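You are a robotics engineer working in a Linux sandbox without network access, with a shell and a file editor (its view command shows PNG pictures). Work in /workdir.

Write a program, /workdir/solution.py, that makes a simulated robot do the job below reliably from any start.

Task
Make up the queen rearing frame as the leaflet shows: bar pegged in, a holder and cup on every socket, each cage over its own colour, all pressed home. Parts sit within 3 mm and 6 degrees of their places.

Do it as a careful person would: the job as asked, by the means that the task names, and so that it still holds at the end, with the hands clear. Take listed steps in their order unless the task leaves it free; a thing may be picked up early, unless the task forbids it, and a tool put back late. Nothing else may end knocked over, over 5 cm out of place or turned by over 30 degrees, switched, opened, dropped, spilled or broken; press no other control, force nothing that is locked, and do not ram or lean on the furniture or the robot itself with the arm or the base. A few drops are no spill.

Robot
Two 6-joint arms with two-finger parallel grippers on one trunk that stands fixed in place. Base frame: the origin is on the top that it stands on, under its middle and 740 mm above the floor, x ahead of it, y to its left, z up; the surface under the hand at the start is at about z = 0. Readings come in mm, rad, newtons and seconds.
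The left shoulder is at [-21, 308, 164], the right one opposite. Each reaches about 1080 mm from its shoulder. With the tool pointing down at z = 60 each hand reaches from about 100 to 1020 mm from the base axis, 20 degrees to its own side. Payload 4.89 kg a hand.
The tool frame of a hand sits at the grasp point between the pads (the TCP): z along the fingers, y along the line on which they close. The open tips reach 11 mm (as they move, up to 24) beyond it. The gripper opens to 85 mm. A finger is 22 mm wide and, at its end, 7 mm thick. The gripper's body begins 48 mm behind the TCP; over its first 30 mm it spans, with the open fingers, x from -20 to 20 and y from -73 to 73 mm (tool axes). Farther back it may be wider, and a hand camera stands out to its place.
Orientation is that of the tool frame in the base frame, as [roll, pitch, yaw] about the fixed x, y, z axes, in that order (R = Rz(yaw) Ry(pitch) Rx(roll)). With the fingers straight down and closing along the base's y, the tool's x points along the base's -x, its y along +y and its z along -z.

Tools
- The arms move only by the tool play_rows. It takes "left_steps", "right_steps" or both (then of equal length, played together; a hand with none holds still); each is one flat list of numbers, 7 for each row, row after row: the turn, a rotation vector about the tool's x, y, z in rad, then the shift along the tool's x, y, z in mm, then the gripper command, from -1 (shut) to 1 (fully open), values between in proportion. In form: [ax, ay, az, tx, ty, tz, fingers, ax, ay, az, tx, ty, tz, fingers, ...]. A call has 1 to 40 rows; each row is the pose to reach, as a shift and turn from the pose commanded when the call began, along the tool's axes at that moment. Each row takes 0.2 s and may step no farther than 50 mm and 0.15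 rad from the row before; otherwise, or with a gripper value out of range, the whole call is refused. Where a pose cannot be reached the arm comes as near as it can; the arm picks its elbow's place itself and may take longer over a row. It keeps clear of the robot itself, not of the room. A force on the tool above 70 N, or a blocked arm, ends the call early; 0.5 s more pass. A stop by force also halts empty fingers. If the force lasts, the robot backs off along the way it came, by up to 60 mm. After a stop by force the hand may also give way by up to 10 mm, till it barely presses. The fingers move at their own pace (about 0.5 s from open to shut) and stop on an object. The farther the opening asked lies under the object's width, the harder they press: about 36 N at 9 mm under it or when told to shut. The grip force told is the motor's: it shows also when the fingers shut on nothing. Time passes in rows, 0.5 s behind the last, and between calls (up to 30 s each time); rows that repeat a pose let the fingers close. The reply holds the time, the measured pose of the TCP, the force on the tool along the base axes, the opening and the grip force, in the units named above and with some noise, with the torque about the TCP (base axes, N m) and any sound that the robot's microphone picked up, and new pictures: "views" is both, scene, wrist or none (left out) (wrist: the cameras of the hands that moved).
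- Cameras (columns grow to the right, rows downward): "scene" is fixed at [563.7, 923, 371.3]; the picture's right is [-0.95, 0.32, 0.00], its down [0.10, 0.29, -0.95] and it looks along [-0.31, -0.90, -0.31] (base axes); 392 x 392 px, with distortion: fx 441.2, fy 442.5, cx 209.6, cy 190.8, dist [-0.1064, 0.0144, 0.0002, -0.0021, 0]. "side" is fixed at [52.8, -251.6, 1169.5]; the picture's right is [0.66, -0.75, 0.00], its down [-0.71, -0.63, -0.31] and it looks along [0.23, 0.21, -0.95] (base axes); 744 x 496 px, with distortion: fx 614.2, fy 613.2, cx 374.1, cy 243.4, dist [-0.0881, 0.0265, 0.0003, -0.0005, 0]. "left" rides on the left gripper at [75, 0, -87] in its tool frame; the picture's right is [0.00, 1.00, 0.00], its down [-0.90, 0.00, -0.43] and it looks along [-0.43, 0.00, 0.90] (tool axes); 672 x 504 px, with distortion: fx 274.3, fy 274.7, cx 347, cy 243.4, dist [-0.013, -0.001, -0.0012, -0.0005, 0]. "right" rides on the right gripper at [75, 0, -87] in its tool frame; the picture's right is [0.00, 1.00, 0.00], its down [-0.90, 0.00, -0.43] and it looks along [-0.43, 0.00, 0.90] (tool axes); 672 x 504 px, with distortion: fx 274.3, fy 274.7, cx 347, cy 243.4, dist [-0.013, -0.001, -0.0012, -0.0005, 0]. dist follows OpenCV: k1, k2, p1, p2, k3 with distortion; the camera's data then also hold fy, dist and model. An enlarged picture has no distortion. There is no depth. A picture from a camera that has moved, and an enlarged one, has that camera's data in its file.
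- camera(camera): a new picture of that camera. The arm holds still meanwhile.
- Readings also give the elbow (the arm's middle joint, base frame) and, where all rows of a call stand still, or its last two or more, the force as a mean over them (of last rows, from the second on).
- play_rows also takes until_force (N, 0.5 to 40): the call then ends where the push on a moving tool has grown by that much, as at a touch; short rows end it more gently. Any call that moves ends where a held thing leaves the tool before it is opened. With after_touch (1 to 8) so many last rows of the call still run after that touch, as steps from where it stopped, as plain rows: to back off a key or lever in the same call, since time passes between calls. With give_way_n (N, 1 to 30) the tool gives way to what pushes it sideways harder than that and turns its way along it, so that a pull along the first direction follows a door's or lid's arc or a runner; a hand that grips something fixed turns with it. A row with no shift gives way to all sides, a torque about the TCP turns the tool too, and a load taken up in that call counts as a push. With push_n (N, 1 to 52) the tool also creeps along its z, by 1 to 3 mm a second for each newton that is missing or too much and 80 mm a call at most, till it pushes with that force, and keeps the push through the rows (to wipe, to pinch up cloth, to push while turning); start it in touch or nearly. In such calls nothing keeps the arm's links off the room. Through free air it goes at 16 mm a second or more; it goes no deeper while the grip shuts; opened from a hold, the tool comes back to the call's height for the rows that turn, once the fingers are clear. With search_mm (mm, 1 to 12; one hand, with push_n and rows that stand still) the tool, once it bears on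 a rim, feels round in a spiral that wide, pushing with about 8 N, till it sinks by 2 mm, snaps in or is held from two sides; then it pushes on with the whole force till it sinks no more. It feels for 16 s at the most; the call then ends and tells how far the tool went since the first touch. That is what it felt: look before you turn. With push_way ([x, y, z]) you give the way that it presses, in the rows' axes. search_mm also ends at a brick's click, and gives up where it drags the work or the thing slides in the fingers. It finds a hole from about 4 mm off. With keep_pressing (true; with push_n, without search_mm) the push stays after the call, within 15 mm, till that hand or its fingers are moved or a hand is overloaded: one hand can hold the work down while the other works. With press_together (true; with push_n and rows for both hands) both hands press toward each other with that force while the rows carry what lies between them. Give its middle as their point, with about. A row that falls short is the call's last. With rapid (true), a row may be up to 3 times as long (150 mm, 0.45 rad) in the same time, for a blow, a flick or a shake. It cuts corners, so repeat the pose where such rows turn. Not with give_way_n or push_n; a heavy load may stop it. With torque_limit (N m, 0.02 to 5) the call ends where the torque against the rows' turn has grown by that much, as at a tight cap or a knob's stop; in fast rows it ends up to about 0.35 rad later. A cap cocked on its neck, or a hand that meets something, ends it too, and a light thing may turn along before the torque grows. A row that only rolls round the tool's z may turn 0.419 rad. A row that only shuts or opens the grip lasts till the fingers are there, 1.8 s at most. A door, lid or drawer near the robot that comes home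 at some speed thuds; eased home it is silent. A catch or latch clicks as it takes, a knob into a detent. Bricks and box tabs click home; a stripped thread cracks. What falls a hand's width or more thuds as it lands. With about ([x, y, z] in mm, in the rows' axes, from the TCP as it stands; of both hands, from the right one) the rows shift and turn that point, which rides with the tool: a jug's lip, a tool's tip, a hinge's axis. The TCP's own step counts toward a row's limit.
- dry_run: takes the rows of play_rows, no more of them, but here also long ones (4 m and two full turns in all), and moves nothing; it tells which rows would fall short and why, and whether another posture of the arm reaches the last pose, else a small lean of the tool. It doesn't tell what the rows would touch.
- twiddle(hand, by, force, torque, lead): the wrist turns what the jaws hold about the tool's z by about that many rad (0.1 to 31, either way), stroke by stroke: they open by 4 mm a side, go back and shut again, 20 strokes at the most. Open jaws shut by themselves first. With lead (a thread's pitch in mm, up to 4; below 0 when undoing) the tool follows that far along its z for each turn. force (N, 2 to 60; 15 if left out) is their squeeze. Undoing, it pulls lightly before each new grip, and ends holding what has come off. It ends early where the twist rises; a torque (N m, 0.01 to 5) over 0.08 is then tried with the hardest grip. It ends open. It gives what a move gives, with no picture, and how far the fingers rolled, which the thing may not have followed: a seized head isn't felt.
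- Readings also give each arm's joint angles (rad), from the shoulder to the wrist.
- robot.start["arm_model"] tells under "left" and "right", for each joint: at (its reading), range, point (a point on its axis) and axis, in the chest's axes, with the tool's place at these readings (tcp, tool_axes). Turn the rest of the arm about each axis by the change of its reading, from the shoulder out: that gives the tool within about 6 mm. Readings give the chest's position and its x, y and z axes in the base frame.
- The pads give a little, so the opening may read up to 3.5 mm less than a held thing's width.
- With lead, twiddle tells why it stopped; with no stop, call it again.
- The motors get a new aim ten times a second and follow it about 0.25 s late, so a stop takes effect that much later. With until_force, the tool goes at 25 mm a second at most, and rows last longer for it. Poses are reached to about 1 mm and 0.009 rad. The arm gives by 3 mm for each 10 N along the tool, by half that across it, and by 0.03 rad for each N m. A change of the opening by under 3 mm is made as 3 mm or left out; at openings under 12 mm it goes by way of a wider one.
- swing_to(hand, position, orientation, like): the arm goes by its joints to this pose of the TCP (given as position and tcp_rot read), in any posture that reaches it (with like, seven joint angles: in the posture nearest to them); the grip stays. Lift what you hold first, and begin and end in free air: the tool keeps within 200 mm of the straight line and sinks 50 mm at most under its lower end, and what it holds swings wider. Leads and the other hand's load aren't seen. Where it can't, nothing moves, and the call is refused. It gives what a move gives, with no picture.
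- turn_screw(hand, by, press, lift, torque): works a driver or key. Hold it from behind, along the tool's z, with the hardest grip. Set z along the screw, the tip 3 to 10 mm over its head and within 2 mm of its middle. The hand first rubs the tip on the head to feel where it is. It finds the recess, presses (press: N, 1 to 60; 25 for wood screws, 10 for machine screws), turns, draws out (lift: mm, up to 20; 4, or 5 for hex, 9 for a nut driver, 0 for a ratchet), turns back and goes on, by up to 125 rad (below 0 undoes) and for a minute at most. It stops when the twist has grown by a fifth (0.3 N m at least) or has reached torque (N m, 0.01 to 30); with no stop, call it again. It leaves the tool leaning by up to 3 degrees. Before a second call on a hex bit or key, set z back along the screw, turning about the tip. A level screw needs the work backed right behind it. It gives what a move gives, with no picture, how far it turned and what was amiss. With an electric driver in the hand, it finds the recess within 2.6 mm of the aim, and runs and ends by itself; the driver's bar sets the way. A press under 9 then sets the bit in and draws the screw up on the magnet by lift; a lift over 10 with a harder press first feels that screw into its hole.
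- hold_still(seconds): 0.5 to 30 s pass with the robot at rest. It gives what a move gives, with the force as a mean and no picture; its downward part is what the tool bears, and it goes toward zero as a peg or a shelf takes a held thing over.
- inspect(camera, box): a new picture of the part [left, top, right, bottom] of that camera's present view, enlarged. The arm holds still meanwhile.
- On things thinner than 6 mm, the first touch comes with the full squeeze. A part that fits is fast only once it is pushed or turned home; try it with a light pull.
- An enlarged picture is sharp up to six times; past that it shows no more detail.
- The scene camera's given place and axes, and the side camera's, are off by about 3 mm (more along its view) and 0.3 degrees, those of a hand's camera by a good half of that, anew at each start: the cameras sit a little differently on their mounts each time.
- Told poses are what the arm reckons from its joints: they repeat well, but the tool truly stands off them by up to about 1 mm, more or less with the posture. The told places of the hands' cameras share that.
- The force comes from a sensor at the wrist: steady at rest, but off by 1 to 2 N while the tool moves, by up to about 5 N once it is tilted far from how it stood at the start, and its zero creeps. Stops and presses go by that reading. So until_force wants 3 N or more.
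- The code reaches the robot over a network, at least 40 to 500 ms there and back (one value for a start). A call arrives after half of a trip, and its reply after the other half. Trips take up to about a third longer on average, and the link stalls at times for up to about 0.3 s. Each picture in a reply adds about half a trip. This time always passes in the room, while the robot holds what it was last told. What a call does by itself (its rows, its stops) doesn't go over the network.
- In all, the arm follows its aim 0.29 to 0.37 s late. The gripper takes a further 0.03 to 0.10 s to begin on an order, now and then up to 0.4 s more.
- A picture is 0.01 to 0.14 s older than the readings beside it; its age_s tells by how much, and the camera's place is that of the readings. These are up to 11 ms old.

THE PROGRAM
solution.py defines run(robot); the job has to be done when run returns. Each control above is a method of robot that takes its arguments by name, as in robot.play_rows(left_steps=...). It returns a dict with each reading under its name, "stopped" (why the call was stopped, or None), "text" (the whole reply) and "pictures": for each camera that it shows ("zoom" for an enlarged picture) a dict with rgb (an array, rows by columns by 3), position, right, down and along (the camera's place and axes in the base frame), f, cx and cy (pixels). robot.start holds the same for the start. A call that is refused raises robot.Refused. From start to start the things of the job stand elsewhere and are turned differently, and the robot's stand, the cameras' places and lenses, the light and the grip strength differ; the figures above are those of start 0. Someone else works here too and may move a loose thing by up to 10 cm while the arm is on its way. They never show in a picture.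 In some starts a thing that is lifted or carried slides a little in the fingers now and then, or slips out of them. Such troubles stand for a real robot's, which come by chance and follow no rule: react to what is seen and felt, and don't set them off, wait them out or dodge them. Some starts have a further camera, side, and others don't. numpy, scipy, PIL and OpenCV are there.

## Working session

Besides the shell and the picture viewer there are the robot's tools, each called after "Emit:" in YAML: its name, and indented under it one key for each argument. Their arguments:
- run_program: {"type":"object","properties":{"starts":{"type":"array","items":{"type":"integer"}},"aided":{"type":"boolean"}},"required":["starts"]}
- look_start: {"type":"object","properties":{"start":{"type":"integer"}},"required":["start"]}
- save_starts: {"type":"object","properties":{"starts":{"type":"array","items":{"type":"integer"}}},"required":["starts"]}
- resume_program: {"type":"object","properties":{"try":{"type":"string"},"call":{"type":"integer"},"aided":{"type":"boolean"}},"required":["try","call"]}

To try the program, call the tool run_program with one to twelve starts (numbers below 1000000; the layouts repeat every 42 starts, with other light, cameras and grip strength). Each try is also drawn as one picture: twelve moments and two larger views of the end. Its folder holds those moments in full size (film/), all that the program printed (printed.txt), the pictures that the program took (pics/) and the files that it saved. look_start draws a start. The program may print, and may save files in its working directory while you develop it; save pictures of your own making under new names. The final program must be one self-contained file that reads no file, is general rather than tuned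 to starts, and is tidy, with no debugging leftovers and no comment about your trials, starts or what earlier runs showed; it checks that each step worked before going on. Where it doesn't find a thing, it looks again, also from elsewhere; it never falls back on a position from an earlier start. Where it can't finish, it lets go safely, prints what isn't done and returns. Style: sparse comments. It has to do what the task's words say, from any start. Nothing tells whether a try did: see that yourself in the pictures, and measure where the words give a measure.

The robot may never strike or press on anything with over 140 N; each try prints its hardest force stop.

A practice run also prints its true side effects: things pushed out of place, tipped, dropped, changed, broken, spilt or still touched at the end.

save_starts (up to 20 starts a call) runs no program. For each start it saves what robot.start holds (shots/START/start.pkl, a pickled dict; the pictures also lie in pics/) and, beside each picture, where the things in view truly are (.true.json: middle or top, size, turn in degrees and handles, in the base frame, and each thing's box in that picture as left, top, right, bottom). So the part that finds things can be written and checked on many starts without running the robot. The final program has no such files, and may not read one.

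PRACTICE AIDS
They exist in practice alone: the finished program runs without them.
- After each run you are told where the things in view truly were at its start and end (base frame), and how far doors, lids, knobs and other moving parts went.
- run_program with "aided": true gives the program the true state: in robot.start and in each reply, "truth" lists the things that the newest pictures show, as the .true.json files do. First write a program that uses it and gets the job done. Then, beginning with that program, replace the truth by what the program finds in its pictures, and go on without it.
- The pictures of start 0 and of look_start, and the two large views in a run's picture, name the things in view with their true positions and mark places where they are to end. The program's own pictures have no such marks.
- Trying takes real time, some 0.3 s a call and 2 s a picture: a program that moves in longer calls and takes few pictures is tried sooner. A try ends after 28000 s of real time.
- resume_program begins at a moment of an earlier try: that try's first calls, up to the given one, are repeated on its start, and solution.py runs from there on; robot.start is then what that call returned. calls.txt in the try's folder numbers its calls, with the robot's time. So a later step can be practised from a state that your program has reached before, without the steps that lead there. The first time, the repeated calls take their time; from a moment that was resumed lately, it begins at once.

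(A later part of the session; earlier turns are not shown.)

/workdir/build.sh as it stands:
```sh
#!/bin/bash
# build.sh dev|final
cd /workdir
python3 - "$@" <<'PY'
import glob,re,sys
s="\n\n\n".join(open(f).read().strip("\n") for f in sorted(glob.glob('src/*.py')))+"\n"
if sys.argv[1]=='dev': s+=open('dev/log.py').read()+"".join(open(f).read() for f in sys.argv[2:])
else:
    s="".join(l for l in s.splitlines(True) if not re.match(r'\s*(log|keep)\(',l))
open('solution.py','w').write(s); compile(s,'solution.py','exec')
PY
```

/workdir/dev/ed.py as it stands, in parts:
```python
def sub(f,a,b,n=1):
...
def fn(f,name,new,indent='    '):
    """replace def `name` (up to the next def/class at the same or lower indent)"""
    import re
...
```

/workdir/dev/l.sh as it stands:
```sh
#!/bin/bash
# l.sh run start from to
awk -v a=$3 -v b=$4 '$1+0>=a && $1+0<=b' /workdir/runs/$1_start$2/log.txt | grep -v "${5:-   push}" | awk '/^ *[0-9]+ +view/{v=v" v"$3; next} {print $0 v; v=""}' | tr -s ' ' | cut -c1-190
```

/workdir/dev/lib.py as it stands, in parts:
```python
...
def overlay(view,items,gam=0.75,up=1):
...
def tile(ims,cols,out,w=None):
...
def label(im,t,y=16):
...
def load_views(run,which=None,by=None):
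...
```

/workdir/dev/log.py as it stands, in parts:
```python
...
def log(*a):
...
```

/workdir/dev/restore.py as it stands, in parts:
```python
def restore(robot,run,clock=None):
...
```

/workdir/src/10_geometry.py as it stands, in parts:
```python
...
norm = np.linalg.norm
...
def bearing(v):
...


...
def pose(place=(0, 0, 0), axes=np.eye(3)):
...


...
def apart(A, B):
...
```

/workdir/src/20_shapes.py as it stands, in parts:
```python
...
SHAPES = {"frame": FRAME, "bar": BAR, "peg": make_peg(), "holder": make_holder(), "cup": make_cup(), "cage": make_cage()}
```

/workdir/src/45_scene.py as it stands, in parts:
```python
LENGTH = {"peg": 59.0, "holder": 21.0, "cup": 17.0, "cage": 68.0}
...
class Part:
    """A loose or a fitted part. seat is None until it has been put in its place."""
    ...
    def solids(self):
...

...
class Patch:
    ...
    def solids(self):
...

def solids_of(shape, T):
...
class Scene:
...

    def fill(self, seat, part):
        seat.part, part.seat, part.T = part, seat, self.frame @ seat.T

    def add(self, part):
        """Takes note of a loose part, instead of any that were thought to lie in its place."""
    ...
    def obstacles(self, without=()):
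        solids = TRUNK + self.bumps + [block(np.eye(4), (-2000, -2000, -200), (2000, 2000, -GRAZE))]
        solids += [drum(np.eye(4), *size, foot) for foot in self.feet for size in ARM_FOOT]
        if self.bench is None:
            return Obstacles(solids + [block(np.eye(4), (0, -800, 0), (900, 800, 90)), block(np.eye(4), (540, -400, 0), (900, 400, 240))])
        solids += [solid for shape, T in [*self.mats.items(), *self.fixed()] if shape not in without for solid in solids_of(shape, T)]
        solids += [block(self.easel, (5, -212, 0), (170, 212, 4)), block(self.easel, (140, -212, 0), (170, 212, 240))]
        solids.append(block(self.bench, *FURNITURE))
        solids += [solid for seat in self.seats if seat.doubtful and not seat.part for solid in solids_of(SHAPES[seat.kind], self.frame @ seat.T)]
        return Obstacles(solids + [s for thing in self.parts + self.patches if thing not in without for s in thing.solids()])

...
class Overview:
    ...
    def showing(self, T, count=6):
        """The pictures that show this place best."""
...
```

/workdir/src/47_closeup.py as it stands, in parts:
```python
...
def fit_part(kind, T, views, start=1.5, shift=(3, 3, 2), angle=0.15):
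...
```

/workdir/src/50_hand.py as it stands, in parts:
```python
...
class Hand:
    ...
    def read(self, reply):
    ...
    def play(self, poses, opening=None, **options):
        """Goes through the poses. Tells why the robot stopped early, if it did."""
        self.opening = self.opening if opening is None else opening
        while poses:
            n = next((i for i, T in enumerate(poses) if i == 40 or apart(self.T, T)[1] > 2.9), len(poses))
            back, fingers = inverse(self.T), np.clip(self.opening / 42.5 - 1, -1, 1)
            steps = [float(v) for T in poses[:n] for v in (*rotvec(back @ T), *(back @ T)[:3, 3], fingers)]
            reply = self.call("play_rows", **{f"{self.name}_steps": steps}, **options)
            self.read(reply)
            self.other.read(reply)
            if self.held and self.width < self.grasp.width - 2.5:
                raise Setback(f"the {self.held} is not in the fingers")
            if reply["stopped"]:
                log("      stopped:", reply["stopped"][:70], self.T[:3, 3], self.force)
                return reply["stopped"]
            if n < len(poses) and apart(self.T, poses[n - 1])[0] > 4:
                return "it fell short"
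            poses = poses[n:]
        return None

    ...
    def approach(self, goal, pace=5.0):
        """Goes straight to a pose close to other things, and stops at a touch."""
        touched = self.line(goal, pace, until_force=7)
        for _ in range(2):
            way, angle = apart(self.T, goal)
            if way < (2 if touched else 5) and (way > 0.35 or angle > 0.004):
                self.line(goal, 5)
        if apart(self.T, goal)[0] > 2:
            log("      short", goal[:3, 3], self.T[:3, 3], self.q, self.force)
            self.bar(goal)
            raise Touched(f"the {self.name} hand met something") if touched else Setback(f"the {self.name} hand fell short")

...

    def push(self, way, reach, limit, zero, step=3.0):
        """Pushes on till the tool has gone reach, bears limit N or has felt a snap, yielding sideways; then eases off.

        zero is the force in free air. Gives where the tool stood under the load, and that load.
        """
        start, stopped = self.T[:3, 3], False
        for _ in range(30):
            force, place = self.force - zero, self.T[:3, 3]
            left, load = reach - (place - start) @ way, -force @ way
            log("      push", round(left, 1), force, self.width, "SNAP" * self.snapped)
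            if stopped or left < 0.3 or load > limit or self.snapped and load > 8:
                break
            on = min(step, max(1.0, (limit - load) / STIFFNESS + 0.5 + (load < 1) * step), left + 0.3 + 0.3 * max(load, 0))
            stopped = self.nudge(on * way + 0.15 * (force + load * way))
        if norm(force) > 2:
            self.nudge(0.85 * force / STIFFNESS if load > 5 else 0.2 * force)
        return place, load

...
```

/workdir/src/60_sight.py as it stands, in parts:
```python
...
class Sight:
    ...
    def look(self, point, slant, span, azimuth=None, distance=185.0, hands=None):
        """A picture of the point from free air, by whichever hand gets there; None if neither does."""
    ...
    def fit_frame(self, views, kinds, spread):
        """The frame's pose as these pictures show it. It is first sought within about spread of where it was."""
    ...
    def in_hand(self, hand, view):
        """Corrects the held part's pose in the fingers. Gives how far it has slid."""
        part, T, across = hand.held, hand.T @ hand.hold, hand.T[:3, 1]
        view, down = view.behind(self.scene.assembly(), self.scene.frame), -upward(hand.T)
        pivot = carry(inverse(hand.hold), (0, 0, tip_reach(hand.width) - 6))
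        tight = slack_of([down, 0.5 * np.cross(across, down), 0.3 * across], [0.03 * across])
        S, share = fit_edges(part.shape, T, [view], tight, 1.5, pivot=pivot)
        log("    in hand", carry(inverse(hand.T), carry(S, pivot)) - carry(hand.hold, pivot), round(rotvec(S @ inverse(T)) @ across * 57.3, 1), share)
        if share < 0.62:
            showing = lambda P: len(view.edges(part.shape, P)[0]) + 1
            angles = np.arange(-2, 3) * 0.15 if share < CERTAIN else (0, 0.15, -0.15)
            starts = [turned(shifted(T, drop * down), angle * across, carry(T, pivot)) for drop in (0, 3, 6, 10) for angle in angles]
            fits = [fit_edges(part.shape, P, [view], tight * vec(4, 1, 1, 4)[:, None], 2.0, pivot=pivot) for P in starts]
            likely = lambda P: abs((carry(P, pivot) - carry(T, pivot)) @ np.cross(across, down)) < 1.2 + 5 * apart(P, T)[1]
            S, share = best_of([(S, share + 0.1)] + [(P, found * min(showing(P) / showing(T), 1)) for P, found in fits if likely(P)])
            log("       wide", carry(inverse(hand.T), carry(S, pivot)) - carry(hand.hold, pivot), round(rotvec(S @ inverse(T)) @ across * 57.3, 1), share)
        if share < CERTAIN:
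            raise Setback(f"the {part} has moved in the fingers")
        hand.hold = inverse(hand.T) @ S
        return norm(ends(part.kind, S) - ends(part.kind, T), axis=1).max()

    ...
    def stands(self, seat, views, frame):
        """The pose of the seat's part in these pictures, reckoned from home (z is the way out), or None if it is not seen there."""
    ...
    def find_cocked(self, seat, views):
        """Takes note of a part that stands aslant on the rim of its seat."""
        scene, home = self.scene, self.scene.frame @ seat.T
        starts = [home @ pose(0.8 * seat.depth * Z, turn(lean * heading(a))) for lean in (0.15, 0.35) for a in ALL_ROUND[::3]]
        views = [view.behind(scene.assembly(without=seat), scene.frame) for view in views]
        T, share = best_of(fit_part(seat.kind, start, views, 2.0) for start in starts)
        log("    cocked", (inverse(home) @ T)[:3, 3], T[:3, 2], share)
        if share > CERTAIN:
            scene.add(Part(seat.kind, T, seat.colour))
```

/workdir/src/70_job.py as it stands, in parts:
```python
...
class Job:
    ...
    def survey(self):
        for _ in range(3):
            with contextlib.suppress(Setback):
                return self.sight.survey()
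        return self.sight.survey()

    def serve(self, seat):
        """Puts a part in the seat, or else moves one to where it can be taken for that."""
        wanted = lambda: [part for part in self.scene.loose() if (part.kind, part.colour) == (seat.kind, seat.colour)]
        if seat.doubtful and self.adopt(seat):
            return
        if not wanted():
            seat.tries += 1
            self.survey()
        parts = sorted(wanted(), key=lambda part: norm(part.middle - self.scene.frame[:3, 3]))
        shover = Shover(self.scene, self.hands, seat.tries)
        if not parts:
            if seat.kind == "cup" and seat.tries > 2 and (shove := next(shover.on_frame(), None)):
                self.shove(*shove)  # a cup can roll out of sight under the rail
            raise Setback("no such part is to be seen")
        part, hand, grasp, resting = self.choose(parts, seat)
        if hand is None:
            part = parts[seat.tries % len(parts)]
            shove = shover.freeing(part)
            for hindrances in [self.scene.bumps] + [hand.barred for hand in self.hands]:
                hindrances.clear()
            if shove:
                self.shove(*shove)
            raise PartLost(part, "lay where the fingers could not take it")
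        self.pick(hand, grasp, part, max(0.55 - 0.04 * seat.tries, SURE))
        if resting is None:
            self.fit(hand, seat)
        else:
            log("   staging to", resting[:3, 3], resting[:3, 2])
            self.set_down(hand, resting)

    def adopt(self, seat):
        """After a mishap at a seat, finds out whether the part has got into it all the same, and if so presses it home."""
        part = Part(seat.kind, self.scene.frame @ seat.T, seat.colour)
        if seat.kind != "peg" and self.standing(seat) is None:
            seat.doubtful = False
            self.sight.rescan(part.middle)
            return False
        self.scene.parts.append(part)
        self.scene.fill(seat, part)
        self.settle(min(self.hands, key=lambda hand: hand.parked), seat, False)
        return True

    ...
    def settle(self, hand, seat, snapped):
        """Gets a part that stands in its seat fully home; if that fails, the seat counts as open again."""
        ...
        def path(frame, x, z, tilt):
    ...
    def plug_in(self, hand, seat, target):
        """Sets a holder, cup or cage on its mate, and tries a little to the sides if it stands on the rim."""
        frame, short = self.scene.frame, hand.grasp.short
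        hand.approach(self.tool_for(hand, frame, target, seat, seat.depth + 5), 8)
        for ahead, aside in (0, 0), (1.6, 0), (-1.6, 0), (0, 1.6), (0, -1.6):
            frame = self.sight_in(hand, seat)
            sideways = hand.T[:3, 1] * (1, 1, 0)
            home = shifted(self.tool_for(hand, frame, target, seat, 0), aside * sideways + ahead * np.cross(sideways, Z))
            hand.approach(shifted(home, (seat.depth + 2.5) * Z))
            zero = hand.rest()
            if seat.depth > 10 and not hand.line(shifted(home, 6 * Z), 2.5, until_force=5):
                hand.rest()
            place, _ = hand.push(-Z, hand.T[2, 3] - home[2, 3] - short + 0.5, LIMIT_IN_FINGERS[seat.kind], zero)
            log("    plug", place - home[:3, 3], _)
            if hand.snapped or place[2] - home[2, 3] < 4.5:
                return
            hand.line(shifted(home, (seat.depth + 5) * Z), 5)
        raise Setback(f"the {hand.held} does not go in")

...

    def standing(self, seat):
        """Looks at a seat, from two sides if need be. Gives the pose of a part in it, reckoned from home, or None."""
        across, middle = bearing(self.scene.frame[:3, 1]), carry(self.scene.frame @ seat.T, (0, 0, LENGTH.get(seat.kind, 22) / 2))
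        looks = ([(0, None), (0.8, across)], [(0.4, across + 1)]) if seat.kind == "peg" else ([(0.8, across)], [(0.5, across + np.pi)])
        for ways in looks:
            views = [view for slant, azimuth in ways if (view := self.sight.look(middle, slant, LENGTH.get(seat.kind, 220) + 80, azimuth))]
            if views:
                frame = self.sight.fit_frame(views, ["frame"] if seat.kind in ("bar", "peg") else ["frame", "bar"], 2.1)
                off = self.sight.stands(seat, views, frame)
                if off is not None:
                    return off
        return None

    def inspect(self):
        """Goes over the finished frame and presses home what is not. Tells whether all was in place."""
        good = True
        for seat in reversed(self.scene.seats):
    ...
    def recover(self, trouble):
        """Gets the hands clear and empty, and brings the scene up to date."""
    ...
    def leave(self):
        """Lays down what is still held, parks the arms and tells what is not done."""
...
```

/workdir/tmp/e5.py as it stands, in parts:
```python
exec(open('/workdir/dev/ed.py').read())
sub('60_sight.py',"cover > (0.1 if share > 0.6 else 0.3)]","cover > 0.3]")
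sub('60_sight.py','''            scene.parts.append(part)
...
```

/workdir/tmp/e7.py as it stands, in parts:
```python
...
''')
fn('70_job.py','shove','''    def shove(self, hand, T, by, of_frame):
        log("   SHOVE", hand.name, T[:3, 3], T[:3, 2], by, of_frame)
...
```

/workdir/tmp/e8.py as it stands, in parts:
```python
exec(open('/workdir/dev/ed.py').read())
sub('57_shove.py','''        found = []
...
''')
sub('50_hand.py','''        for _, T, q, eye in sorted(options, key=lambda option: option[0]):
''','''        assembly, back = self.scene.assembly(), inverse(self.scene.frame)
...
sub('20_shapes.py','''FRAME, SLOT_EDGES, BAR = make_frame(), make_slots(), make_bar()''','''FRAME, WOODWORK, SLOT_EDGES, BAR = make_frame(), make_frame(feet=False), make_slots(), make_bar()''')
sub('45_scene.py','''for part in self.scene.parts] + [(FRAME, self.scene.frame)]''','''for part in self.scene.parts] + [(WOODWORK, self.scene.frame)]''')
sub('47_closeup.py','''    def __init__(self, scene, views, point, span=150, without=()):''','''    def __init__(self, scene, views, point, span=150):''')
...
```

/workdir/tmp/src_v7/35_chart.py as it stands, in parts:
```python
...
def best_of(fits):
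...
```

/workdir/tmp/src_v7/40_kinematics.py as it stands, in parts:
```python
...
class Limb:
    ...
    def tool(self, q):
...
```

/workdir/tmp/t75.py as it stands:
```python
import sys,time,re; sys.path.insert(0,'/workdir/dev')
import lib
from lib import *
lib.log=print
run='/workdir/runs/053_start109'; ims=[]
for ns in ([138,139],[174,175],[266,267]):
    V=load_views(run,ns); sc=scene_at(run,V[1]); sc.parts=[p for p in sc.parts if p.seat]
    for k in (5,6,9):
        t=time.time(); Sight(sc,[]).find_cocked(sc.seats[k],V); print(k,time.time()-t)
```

View /workdir/tmp/a.png

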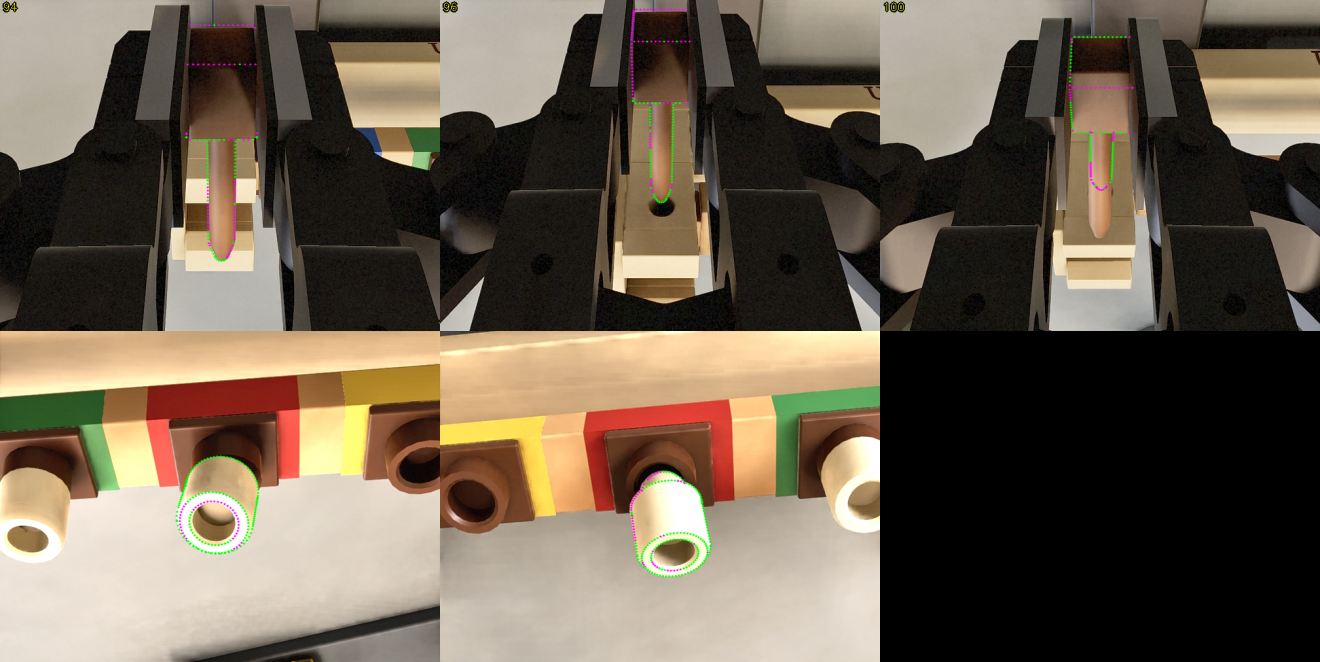

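```bash
cd /workdir; cat > tmp/t77.py <<'E'
import re,glob,collections
import numpy as np
num=lambda s:[float(x) for x in re.findall(r'-?\d+\.?\d*(?:e[-+]?\d+)?',s)]
S=collections.defaultdict(list)
for f in sorted(glob.glob('runs/04[89]*/log.txt')+glob.glob('runs/053*/log.txt')+glob.glob('runs/03[12]*/log.txt')):
    L=open(f).read().split('\n')
    for i,l in enumerate(L):
        t=l[:4]; l=l[5:].strip()
        if l.startswith('SEAT'): kind=l.split()[2]
        elif l.startswith('view'): vn=l.split()[1]
        elif l.startswith('in hand'): a=num(l); S[kind].append(a[-1])
        elif l.startswith('wide'):
            b=num(l)
            if abs(b[3]-a[3])>2 or np.abs(np.subtract(a[:3],b[:3])).max()>1 or a[-1]<0.42:
                nxt=next((x[5:].strip()[:60] for x in L[i:] if re.search('SETBACK|plug|peg short|PRESS',x)),'')
                print(f[5:18],t,vn,kind,a,'->',b,nxt)
for k,v in S.items(): print(k,len(v),np.percentile(v,[0,1,5,25,50]))
E
python3 tmp/t77.py
```

```text
031_start10/l 2018 200 cage [0.1, -0.1, -0.2, -0.0, 0.41] -> [1.1, -0.1, -1.3, -0.6, 0.66] plug [-0.7  0.3 14. ] 8.97
031_start16/l  415 78 peg [0.1, -0.3, 0.4, 0.7, 0.42] -> [-0.1, -0.2, 0.0, 4.4, 0.55] peg short -0.28 0
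031_start16/l 1571 178 cup [0.4, -0.1, 0.7, 1.1, 0.42] -> [-0.4, -0.2, 2.3, -0.2, 0.64] plug [-0.2  0.4 -0.7] 1.20
031_start19/l 1457 177 cup [0.2, 0.0, 0.7, 0.0, 0.29] -> [-0.2, -0.0, 3.2, -0.1, 0.67] plug [ 0.7 -0.2 -0.2] 2.17
031_start24/l 1981 194 cage [0.1, -0.1, -0.5, -0.2, 0.3] -> [0.1, -0.1, -0.5, -0.2, 0.4] SETBACK the red cage has moved in the fingers
031_start31/l  496 95 peg [0.3, -0.0, 0.6, -1.7, 0.59] -> [0.8, -0.0, 2.6, -3.9, 0.73] peg short -0.71 0
032_start11/l  426 82 peg [0.0, 0.5, -0.4, 0.8, 0.61] -> [-1.1, 0.5, 2.3, -1.4, 0.73] peg short 38.80 0
032_start11/l  760 116 holder [-0.3, 0.1, -0.4, 1.9, 0.3] -> [-1.1, 0.2, -1.0, -2.0, 0.84] plug [ 0.2 -0.2 -0.3] 15.65
032_start23/l  320 76 bar [-0.2, -0.1, 0.5, -1.7, 0.55] -> [-0.1, -0.1, 3.3, -0.7, 0.72] PRESS bar -1.00 12.20
032_start7/lo  416 84 peg [0.2, 0.4, -0.0, -0.1, 0.61] -> [-1.2, 0.4, 3.1, -2.3, 0.78] peg short 1.65 0
032_start7/lo 1335 173 cup [0.2, 0.1, 0.1, 0.6, 0.31] -> [0.1, -0.3, 1.9, -0.2, 0.66] plug [-0.1  0.7 -0.1] 9.11
048_start44/l  572 94 peg [-0.4, -0.2, -0.9, -0.9, 0.56] -> [-0.2, -0.1, -1.0, -3.0, 0.72] peg short -0.27 0
048_start45/l  670 128 peg [0.3, 0.1, 1.3, -0.1, 0.4] -> [-0.0, 0.1, 2.0, 2.7, 0.65] peg short 39.70 0
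048_start45/l 1669 229 holder [0.3, -0.0, 0.4, 0.6, 0.39] -> [0.9, 0.3, 0.4, 0.4, 0.8] plug [ 0.4  0.  -0.2] 6.58
048_start45/l 2070 261 cup [0.2, -0.1, 0.6, -0.3, 0.29] -> [-0.4, -0.0, 3.2, 0.3, 0.62] plug [-0.3  0.7 -0.8] 2.10
048_start48/l  912 126 holder [0.2, 0.1, 0.2, 3.2, 0.32] -> [0.6, 0.1, 0.7, 3.9, 0.84] plug [ 0.4 -0.1 -0.1] 9.81
048_start71/l  335 78 bar [0.1, -0.0, 1.1, -0.7, 0.56] -> [0.2, -0.2, 3.5, 0.6, 0.7] PRESS bar 0.20 12.10
048_start74/l  645 106 holder [-0.5, -0.1, -0.2, 2.4, 0.51] -> [0.0, 0.4, -1.0, -2.3, 0.76] plug [ 0.4 -0.4  0.1] 12.58
048_start74/l 1174 161 holder [0.4, -0.1, 0.2, 1.2, 0.4] -> [0.7, 0.3, 1.1, -0.7, 0.7] plug [ 0.5 -0.1 -0.3] 6.90
049_start98/l  969 134 holder [-0.6, -0.3, -0.5, 3.9, 0.44] -> [-0.8, 0.2, -0.4, -0.2, 0.74] plug [ 0.5  0.4 -0.3] 7.87
053_start100/ 1732 182 cage [0.3, -0.3, 0.1, -0.8, 0.29] -> [1.7, -0.6, 2.0, -16.7, 0.39] SETBACK the blue cage has moved in the fingers
053_start105/ 1587 186 cage [0.4, -0.1, 0.2, 0.1, 0.13] -> [-0.5, -0.4, -0.3, -20.5, 0.38] SETBACK the blue cage has moved in the fingers
053_start106/ 1141 156 cup [-0.3, 0.2, 0.3, 0.4, 0.41] -> [-0.3, 0.2, 0.3, 0.4, 0.51] plug [1.  0.1 0.2] 7.90
053_start108/ 2251 251 cage [-0.3, -0.2, 0.1, 0.5, 0.4] -> [-0.8, -0.4, -0.8, 0.3, 0.68] plug [0.7 0.2 2.3] 9.91
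053_start112/  541 96 peg [-0.1, 0.1, 0.3, 0.1, 0.37] -> [-0.3, 0.4, -2.9, 18.5, 0.52] peg short 39.44 0
053_start112/  741 131 peg [-0.1, -0.0, -0.0, 0.1, 0.4] -> [-0.1, -0.0, -0.0, 0.1, 0.5] peg short -0.13 0
bar 120 [0.55   0.5657 0.63   0.68   0.71  ]
peg 258 [0.37   0.4114 0.4885 0.59   0.64  ]
holder 569 [0.3    0.4468 0.614  0.71   0.75  ]
cup 561 [0.29  0.442 0.48  0.54  0.58 ]
cage 575 [0.13   0.4448 0.57   0.66   0.7   ]
```

```bash
cd /workdir; cat > tmp/t76.py <<'E'
import sys,time,re; sys.path.insert(0,'/workdir/dev')
from lib import *
ims=[]
for r,n in (('053_start100',182),('053_start105',186),('053_start106',156)):
  for v in load_views('/workdir/runs/'+r,[n]):
    m=v.meta; ims.append(label(overlay(v,[(SHAPES[m['held'][0]],v.tool@m['held'][1])],0.6),v.number))
tile(ims,3,'tmp/a.png',440)
E
python3 tmp/t76.py; dev/l.sh 053 100 1690 1735 push | cut -c1-200;  dev/l.sh 053 105 1545 1590 push | cut -c1-200; dev/l.sh 053 102 1780 1880 push | cut -c1-200; dev/l.sh 053 114 945 1040 push | cut -c1-200
```

```text
1706 follow [-0.5 -0.8 0.2] 0.50 0.68 v180
1712 follow [-0.1 0. -0. ] 0.10 0.66 v181
1722 grip [-0.7 -0. -0.3] 23.10 [-1.4 -1.6 0.1]
1732 in hand [ 0.3 -0.3 0.1] -0.80 0.29 v182
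1732 wide [ 1.7 -0.6 2. ] -16.70 0.39
1732 RAISED the blue cage has moved in the fingers in aim fit
1732 SETBACK the blue cage has moved in the fingers
1555 PRESS cup -1.20 49.40 
1557 SEAT the cage on blue 1 MB 254 cpu 218
1557 direct 4.94
1557 pick blue cage [ 445.7 -315.9 19.9] [-0.4 0.9 0. ] right tool [ 0.2 -0.4 -0.9] hold [-0.9 -0. -0.5] [47.2 0. 45.1] open 9.00 short 0
1565 follow [-0. 0. -0.2] 0.20 0.78 v184
1571 follow [-0.1 0.1 -0.1] 0.10 0.72 v185
1579 grip [-0.3 0. 0.5] 23.10 [-1.1 0.8 1. ]
1587 in hand [ 0.4 -0.1 0.2] 0.10 0.13 v186
1587 wide [-0.5 -0.4 -0.3] -20.50 0.38
1587 RAISED the blue cage has moved in the fingers in aim fit
1587 SETBACK the blue cage has moved in the fingers
1783 plug [ 0.5 -0.3 1.4] 7.90
1790 frame [0.4 0.3 0.2] -0.01 0.80 v205
1790 stands [0.4 0.2 2.2] [-0.1 0. 0. ] 0.80
1807 PRESS cage -0.00 31.30 snap
1809 SEAT the cage on red 1 MB 255 cpu 248
1809 direct inf
1809 staging 4.56
1809 pick red cage [491.2 68.6 11.7] [ 0.9 -0.4 0. ] left tool [ 0. -0. -1.] hold [-1. -0. -0.] [47.5 -0. 13.6] open 9.00 short 0.00
1831 RAISED the right arm did not arrive: it fell short in park pick
1831 SETBACK the right arm did not arrive: it fell short
1831 SEAT the cage on red 2 MB 255 cpu 265
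1831 direct inf
1831 staging 4.56
1831 pick red cage [491.2 68.6 11.7] [ 0.9 -0.4 0. ] left tool [ 0. -0. -1.] hold [-1. -0. -0.] [47.5 -0. 13.6] open 9.00 short 0.00
1855 follow [0.1 0.2 0. ] 0.30 0.73 v206
1860 follow [-0. -0.2 -0.1] 0.10 0.72 v207
1868 grip [-0. 0. 0.3] 22.30 [-0.7 0.6 0.6]
1870 staging to [468.2 360.8 33.4] [ 0. -0. -1.]
 945 PRESS holder 0.00 18.10 snap
 947 SEAT the holder on yellow 1 MB 253 cpu 131
 947 direct 17.35
 947 direct inf
 947 staging 13.97
 947 staging 15.32
 947 pick holder [197.8 352.3 7.7] [ 0.2 -1. 0. ] left tool [-0.3 -0.1 -0.9] hold [ 1. 0. -0.] [-18.3 0. 22.9] open 6.00 short 0.00
 971 follow [ 0.4 -0.1 0.3] 0.00 0.86 v117
 973 short [212.2 347.1 42.7] [221.9 348.9 71.2] [-0.4 -0.6 2.6 1.7 1.6 1.4] [0.3 0.7 1. ]
 973 RAISED the left hand fell short in pick serve
 973 SETBACK the left hand fell short
 973 SEAT the holder on yellow 2 MB 253 cpu 147
 973 direct 16.65
 973 direct inf
 973 staging 13.47
 973 staging 15.32
 973 pick holder [198.2 352.2 8. ] [ 0.2 -1. 0. ] left tool [-0.3 -0.1 -0.9] hold [-1. -0. -0.] [18.3 0. 22.9] open 6.00 short 0.00
 998 follow [0.2 0.1 0.1] 0.40 0.86 v118
1000 short [212.3 347.4 42.9] [221.9 349.2 71.4] [-0.4 -0.6 2.6 1.7 1.6 -1.7] [0.4 1.1 1. ]
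1000 RAISED the left hand fell short in pick serve
1000 SETBACK the left hand fell short
1004 SEAT the holder on yellow 3 MB 253 cpu 163
1004 direct 16.57
1004 direct inf
1004 staging 14.90
1004 staging 15.32
1004 pick holder [198.4 352.3 8.1] [ 0.2 -1. 0. ] left tool [-0.2 0.5 -0.9] hold [-0.9 -0. -0.5] [ 7.6 0. 29.5] open 9.00 short 0.00
1023 follow [-0.9 0. 0.1] 0.10 0.83 v119
1030 follow [-0.1 0.5 0.1] 0.50 0.94 v120
1039 grip [-0.3 0. 0.6] 16.00 [-0.3 1.4 1.4]
```

View /workdir/tmp/a.png

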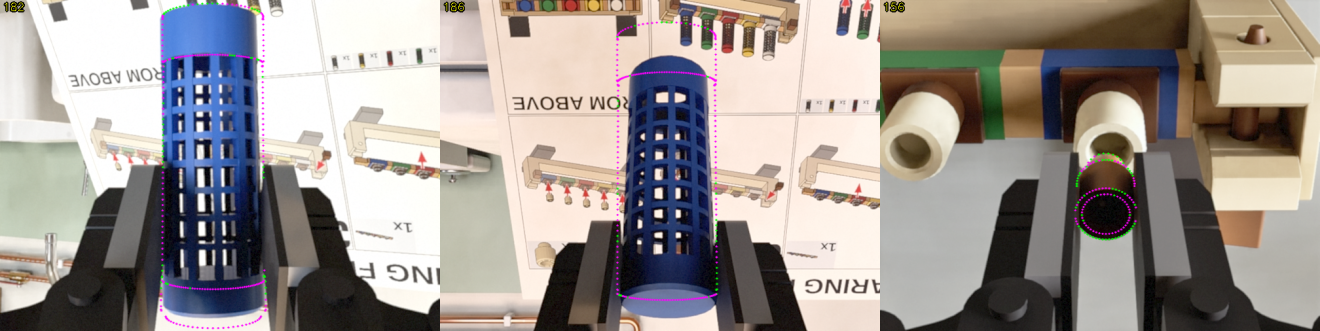

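```bash
cd /workdir; cat > tmp/e.py <<'E'
exec(open('/workdir/dev/ed.py').read())
sub('60_sight.py','''            S, share = best_of([(S, share + 0.1)] + [(P, found * min(showing(P) / showing(T), 1)) for P, found in fits if likely(P)])
''','''            fits = [(P, found * min(showing(P) / showing(T), 1) - 0.5 * apart(P, T)[1]) for P, found in fits if likely(P)]
            S, share = best_of([(S, share + 0.1)] + fits)
''')
sub('60_sight.py','''        T, share = best_of(fit_part(seat.kind, start, views, 2.0) for start in starts)
''','''        for _ in range(3):
            T, share = best_of(fit_part(seat.kind, start, views, 2.0) for start in starts)
            starts = [T @ pose(2 * way) for way in (0 * X, X, -X, Y, -Y, Z, -Z)]
''')
sub('50_hand.py','''            if n < len(poses) and apart(self.T, poses[n - 1])[0] > 4:
                return "it fell short"
            poses = poses[n:]
''','''            poses = poses[n:] if apart(self.T, poses[n - 1])[0] < 4 else []
''')
sub('50_hand.py','''"""Goes through the poses. Tells why the robot stopped early, if it did."""''','''"""Goes through the poses, as far as the arm follows them. Tells why the robot stopped early, if it did."""''')
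sub('50_hand.py','''        for _ in range(2):
            if stopped := self.play(''','''        for _ in range(3):
            if stopped := self.play(''')
sub('50_hand.py','''    def push(self, way, reach, limit, zero, step=3.0):
        """Pushes on till the tool has gone reach, bears limit N or has felt a snap, yielding sideways; then eases off.
''','''    def push(self, way, reach, limit, zero, step=3.0, drift=np.inf):
        """Pushes on till the tool has gone reach, bears limit N, has felt a snap or has yielded drift sideways; then eases off.
''')
sub('50_hand.py','''            if stopped or left < 0.3 or load > limit or self.snapped and load > 8:''','''            if stopped or left < 0.3 or load > limit or self.snapped and load > 8 or norm(np.cross(place - start, way)) > drift:''')
sub('70_job.py','''LIMIT_IN_FINGERS[seat.kind], zero)
''','''LIMIT_IN_FINGERS[seat.kind], zero, drift=2.0)
''')
fn('70_job.py','standing','''    def standing(self, seat):
        """Looks at a seat, from two sides if need be. Gives the pose of a part in it, reckoned from home, or None."""
        across, middle, seen = bearing(self.scene.frame[:3, 1]), self.scene.filling(seat).middle, []
        looks = ([(0, None), (0.8, across)], [(0.4, across + 1)]) if seat.kind == "peg" else ([(0.8, across)], [(0.5, across + np.pi)])
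        for ways in looks:
            views = [view for slant, azimuth in ways if (view := self.sight.look(middle, slant, LENGTH.get(seat.kind, 220) + 80, azimuth))]
            if views:
                frame = self.sight.fit_frame(views, ["frame"] if seat.kind in ("bar", "peg") else ["frame", "bar"], 2.1)
                off = self.sight.stands(seat, views, frame)
                if off is not None:
                    return off
            seen += views
        if seat.kind not in ("bar", "peg"):
            self.sight.find_cocked(seat, seen)
        return None
''')
sub('45_scene.py','''    def fill(self, seat, part):''','''    def filling(self, seat):
        """The part as it would stand in a seat."""
        return Part(seat.kind, self.frame @ seat.T, seat.colour)

    def fill(self, seat, part):''')
sub('45_scene.py','''for solid in solids_of(SHAPES[seat.kind], self.frame @ seat.T)]''','''for solid in self.filling(seat).solids()]''')
sub('70_job.py','''        part = Part(seat.kind, self.scene.frame @ seat.T, seat.colour)
''','''        part = self.scene.filling(seat)
''')
sub('70_job.py','''        self.scene.parts.append(part)
        self.scene.fill(seat, part)
''','''        self.scene.add(part)
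        self.scene.fill(seat, part)
''')
sub('70_job.py','''        parts = sorted(wanted(), key=lambda part: norm(part.middle - self.scene.frame[:3, 3]))
''','''        cocked = [part for part in wanted() if norm(part.middle - self.scene.filling(seat).middle) < seat.depth + 10]
        parts = cocked or sorted(wanted(), key=lambda part: norm(part.middle - self.scene.frame[:3, 3]))
''')
E
python3 tmp/e.py; python3 tmp/t75.py | grep cocked; grep -E " 10(2[0-9]|3[0-2])\.[0-9]" runs/053_start109/calls.txt;  dev/l.sh 053 109 770 990 "push\|frame\|0.0, 0.0)]" | cut -c1-200
```

```text
    cocked [ 0.06 -0.02  4.92] [-0.    0.32  0.95] 0.625085711194076
    cocked [1.81 0.53 6.73] [ 0.19 -0.35  0.92] 0.1806939169748383
    cocked [-2.47 -1.02  3.96] [-0.17 -0.39  0.91] 0.17951142808032777
    cocked [ 0.04 -0.07  4.9 ] [0.03 0.32 0.95] 0.7069607951640339
    cocked [ 1.96 -3.46  6.04] [ 0.17 -0.53  0.83] 0.1878227358475565
    cocked [ 2.55 -0.76  3.15] [-0.4   0.07  0.92] 0.21230051713626752
    cocked [-0.    0.14  3.24] [0.03 0.25 0.97] 0.6158163907101927
    cocked [-1.55 -0.43  0.51] [0.05 0.05 1.  ] 0.16803592397881395
    cocked [-1.9   1.63  6.21] [-0.34  0.15  0.93] 0.1367904786706105
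513 1020.5 s play_rows
514 1022.1 s play_rows
515 1023.7 s play_rows
516 1025.3 s play_rows
517 1026.9 s play_rows
518 1028.5 s play_rows
519 1030.6 s play_rows
520 1032.6 s play_rows
 775 grip [-1. -0. -0.] 16.00 [ 1.1 -0.4 2.4]
 777 RAISED the holder is not in the fingers in line pick
 777 SETBACK the holder is not in the fingers
 788 -> holder [200.9 275.6 16.9] [ 0.9 -0. 0.5] v112 v113 v114 v115
 803 SEAT the holder on blue 2 MB 255 cpu 127 v116 v117 v118 v119
 803 direct 10.68
 803 direct 10.99
 803 direct 7.13
 803 direct 1.91
 803 pick holder [200.9 275.6 16.9] [ 0.9 -0. 0.5] left tool [-0.7 0. -0.7] hold [-0.3 -0. -1. ] [ 0.5 0. 33.4] open 9.00 short 0.00
 819 follow [ 0.2 -0. 0.2] 0.20 0.79 v120
 824 follow [ 0.3 -0. 0.4] 0.10 0.77 v121
 833 grip [-0.6 -0. 0.2] 15.70 [ 0.8 -0.1 1.6]
 842 in hand [-0.2 -0. -0.5] 0.20 0.66 v122
 849 in hand [ 0.1 -0.1 0.1] -0.00 0.67 v124
 863 plug [ 0.4 -0.3 0.8] 8.64
 870 stands [-0.3 -0.4 1.6] [-1.9 -1. -0. ] 0.81 v125
 884 PRESS holder -0.30 14.30 snap
 886 SEAT the holder on green 1 MB 255 cpu 137
 886 direct 10.68
 886 direct 10.75
 886 direct 7.13
 886 direct inf
 886 pick holder [180.3 112. 16.1] [-1. 0.2 0. ] left tool [ 0.5 0. -0.9] hold [ 0.9 0. -0.5] [-18.3 0. 28.8] open 9.00 short 0.00
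 901 follow [-0.4 -1.4 0.2] 0.70 0.70 v126
 906 follow [-0.4 -0. -0. ] 0.80 0.80 v127
 914 grip [-0.2 0. 0.1] 16.00 [-0.1 -0.7 0.2]
 921 in hand [-0.2 -0.1 -0.6] 0.20 0.69 v128
 928 in hand [-1.7 -0.2 0. ] 0.60 0.67 v130
 940 plug [0.2 0.2 2.3] 8.16
 949 stands [ 0.4 -0. 2. ] [-0.7 0.1 0. ] 0.75 v131
 963 PRESS holder -0.10 16.60 snap
 965 SEAT the holder on red 1 MB 255 cpu 146
 965 direct 10.68
 965 direct 10.74
 965 direct inf
 965 pick holder [239.3 10.5 8.2] [-1. 0.3 0. ] left tool [ 0.6 -0.2 -0.8] hold [-0.8 -0. -0.6] [ 8.5 0. 30.6] open 9.00 short 0.00
 979 follow [0. 0.5 0.2] 0.30 0.90 v132
 983 follow [ 0.1 -0.4 0.3] 0.30 0.90 v133
```

```bash
cd /workdir; grep -E " 96[2-7]\.[0-9]" runs/053_start109/calls.txt; cat > dev/e48.py <<'E'
def run(robot):
    job=restore(robot,RUN,1030); sc=job.scene; late=robot.start['clock']>1000
    gone=[(200.9,275.6),(180.3,112)]+[(239.3,10.5)]*late
    sc.parts+=[p for p in job.stock if p.kind not in('bar','peg') and all(norm(p.middle[:2]-g)>8 for g in gone)]
    seat=sc.seats[5]; log(seat.name,[s.name for s in sc.seats if s.part])
    if late:
        p=sc.filling(seat); sc.add(p); sc.fill(seat,p); seat.doubtful=True
        try: job.settle(job.hands[0],seat,False)
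        except Setback as e: log('SETBACK',e); job.recover(e)
    while not seat.part and seat.tries<4:
        seat.tries+=1; log('SEAT',seat.name,seat.tries)
        try: job.serve(seat)
        except Setback as e: log('SETBACK',e); job.recover(e)
    job.leave()
RUN='053_start109'
E
./build.sh dev dev/restore.py dev/e48.py
```

```text
482 962.1 s play_rows
483 963.7 s play_rows
484 965.5 s play_rows
```

Emit:
resume_program:
  try: "053_start109"
  call: 520

```text
start 109: the program ran to its end; ended at 1187 s after 76 calls; force stops 0; side effects: none; picture: runs/054_start109/film.png
truly, at the start (base frame, mm): rearing frame middle [317.0, -115.0, 41.0], turned 163.0 degrees; cell bar middle [404.0, 182.0, 19.0], turned -90.0 degrees; locking peg middle [336.0, 286.0, 15.0], turned -45.0 degrees; locking peg middle [350.0, 164.0, 15.0], turned -179.0 degrees; cell cup middle [321.0, -413.0, 17.0], turned 73.0 degrees; cell cup middle [388.0, -457.0, 17.0], turned 168.0 degrees; cell cup middle [297.0, -320.0, 17.0], turned 114.0 degrees; cell cup middle [458.0, -396.0, 17.0], turned 50.0 degrees; cell cup middle [451.0, -530.0, 17.0], turned 15.0 degrees; cup holder middle [182.0, 283.0, 16.0], turned 179.0 degrees; queen cage middle [306.0, -555.0, 20.0], turned -11.0 degrees; cup holder middle [85.0, 265.0, 8.0], turned 2.0 degrees; queen cage middle [252.0, -293.0, 20.0], turned -159.0 degrees; cup holder middle [240.0, 11.0, 8.0], turned -18.0 degrees; queen cage middle [380.0, -286.0, 20.0], turned 15.0 degrees; cup holder middle [231.0, 54.0, 16.0], turned -95.0 degrees
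truly, at the end (base frame, mm): rearing frame middle [314.0, -116.0, 41.0], turned 162.0 degrees; cell bar middle [314.0, -116.0, 61.0], turned 162.0 degrees; locking peg middle [201.0, -72.0, 66.0], turned 162.0 degrees; locking peg middle [433.0, -145.0, 66.0], turned 162.0 degrees; cell cup middle [321.0, -413.0, 17.0], turned 73.0 degrees; cell cup middle [388.0, -457.0, 17.0], turned 168.0 degrees; cell cup middle [297.0, -320.0, 17.0], turned 114.0 degrees; cell cup middle [458.0, -396.0, 17.0], turned 50.0 degrees; cell cup middle [451.0, -530.0, 17.0], turned 15.0 degrees; cup holder middle [230.0, -89.0, 76.0], turned 74.0 degrees; queen cage middle [306.0, -555.0, 20.0], turned -11.0 degrees; cup holder middle [85.0, 265.0, 8.0], turned 2.0 degrees; queen cage middle [252.0, -293.0, 20.0], turned -159.0 degrees; cup holder middle [314.0, -116.0, 76.0], turned -98.0 degrees; queen cage middle [380.0, -286.0, 20.0], turned 15.0 degrees; cup holder middle [233.0, 54.0, 16.0], turned -5.0 degrees
Not done: the holder on yellow, the holder on white, the cup on blue, the cup on green, the cup on red, the cup on yellow, the cup on white, the cage on blue, the cage on green, the cage on red, the cage on yellow, the cage on white
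```

```bash
cd /workdir; dev/l.sh 054 109 0 3000 "frame\|0.0, 0.0)]" | cut -c1-200
```

```text
 0 the holder on red ['the bar', 'the peg at the white end', 'the peg at the blue end', 'the holder on blue', 'the holder on green']
1037 stands [-0.2 -0.4 -1.4] [-0.3 -0.1 0. ] 0.25 v0
1049 stands [ 0.2 -0.2 -0.1] [-0.6 -0.2 0. ] 0.29 v1
1058 stands [ 0.7 -0. 7.8] [-0.1 -0.4 0. ] 0.16 v2
1058 cocked [ 0.2 -0.1 5. ] [-0. 0.3 0.9] 0.63
1058 RAISED the holder is not in its place in press settle
1058 SETBACK the holder is not in its place
1095 SEAT the holder on red 1 MB 173 cpu 9 v3 v4 v5 v6 v7 v8 v9 v10
1095 direct 1.51
1095 pick holder [ 313.8 -112.2 80.1] [-0. 0.3 0.9] left tool [ 0. -0.3 -0.9] hold [-0. -0. -1.] [ 0. 0. 33.2] open 9.00 short 0.00
1109 follow [0.2 0.3 0.2] 0.90 0.77 v11
1115 follow [ 0.2 -0.2 0.4] 0.20 0.75 v12
1123 grip [-0.3 -0. 0.2] 15.70 [ 0.3 -0.9 -0.5]
1133 in hand [ 0.4 -0.4 -0.2] 0.10 0.68 v13
1140 in hand [-0. 0.3 -0.1] 0.20 0.70 v15
1146 push 9.50 [0. 0. 0.] 15.70 
1147 push 7.40 [-0.3 0.2 1. ] 15.70 
1149 push 6.00 [-0.6 1.1 4.2] 15.70 
1151 push 4.00 [-1.1 1.3 7.4] 15.70 
1152 push 0.80 [-1.2 0.9 7.3] 15.70 SNAP
1154 push 0.70 [-0.7 0.3 13.5] 15.70 SNAP
1155 plug [-0.3 -0.3 0.2] 13.47
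1162 stands [ 0. -0.6 1. ] [-0. -0.1 -0. ] 0.79 v16
1169 push 11.60 [0. 0. 0.] 0.00 SNAP
1170 push 8.50 [-0.3 -0.2 -0.3] 0.00 SNAP
1172 push 4.20 [-0.6 -0.6 -0.6] 0.00 SNAP
1174 push 2.80 [-1.5 0.5 6.3] 0.00 SNAP
1175 push 2.70 [-1. 3.4 15.6] 0.00 SNAP
1177 PRESS holder -0.30 15.60 snap
```

```bash
cd /workdir && cat build.sh && cat dev/e48.py && cat dev/restore.py | head -80 && wc -l src/*.py && ls
```

```text
#!/bin/bash
# build.sh dev|final
cd /workdir
python3 - "$@" <<'PY'
import glob,re,sys
s="\n\n\n".join(open(f).read().strip("\n") for f in sorted(glob.glob('src/*.py')))+"\n"
if sys.argv[1]=='dev': s+=open('dev/log.py').read()+"".join(open(f).read() for f in sys.argv[2:])
else:
    s="".join(l for l in s.splitlines(True) if not re.match(r'\s*(log|keep)\(',l))
open('solution.py','w').write(s); compile(s,'solution.py','exec')
PY
def run(robot):
    job=restore(robot,RUN,1030); sc=job.scene; late=robot.start['clock']>1000
    gone=[(200.9,275.6),(180.3,112)]+[(239.3,10.5)]*late
    sc.parts+=[p for p in job.stock if p.kind not in('bar','peg') and all(norm(p.middle[:2]-g)>8 for g in gone)]
    seat=sc.seats[5]; log(seat.name,[s.name for s in sc.seats if s.part])
    if late:
        p=sc.filling(seat); sc.add(p); sc.fill(seat,p); seat.doubtful=True
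        try: job.settle(job.hands[0],seat,False)
        except Setback as e: log('SETBACK',e); job.recover(e)
    while not seat.part and seat.tries<4:
        seat.tries+=1; log('SEAT',seat.name,seat.tries)
        try: job.serve(seat)
        except Setback as e: log('SETBACK',e); job.recover(e)
    job.leave()
RUN='053_start109'
def restore(robot,run,clock=None):
    clock=clock or robot.start['clock']
    job=Job(robot); sc=job.scene; run='/workdir/runs/'+run
    S=pickle.load(open(run+'/scenes.pkl','rb')); V=[m for m in pickle.load(open(run+'/views.pkl','rb')) if m['clock']<=clock+1]
    s=([k for k in S if k['clock']<=clock+4] or S[:1])[-1]
    sc.bench,sc.easel,sc.mats,sc.frame=s['bench'],s['easel'],dict(zip(MATS,s['mats'])),V[-1]['frame']
    for h in job.hands: h.mount=[m for m in V if m['hand']==h.name][-1]['mount']
    for i in V[-1]['seated']: p=Part(sc.seats[i].kind,np.eye(4),sc.seats[i].colour); sc.parts.append(p); sc.fill(sc.seats[i],p)
    job.stock=[Part(k,T,c) for k,T,c,seat in s['parts'] if seat is None]
    job.sight.surveys=1
    return job
    96 src/10_geometry.py
   238 src/20_shapes.py
   140 src/30_vision.py
   109 src/35_chart.py
   156 src/40_kinematics.py
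   287 src/45_scene.py
    97 src/47_closeup.py
   272 src/50_hand.py
   242 src/55_plan.py
    74 src/57_shove.py
   242 src/60_sight.py
   428 src/70_job.py
  2381 total
build.sh
dev
pics
runs
shots
solution.py
src
start0
tmp
```

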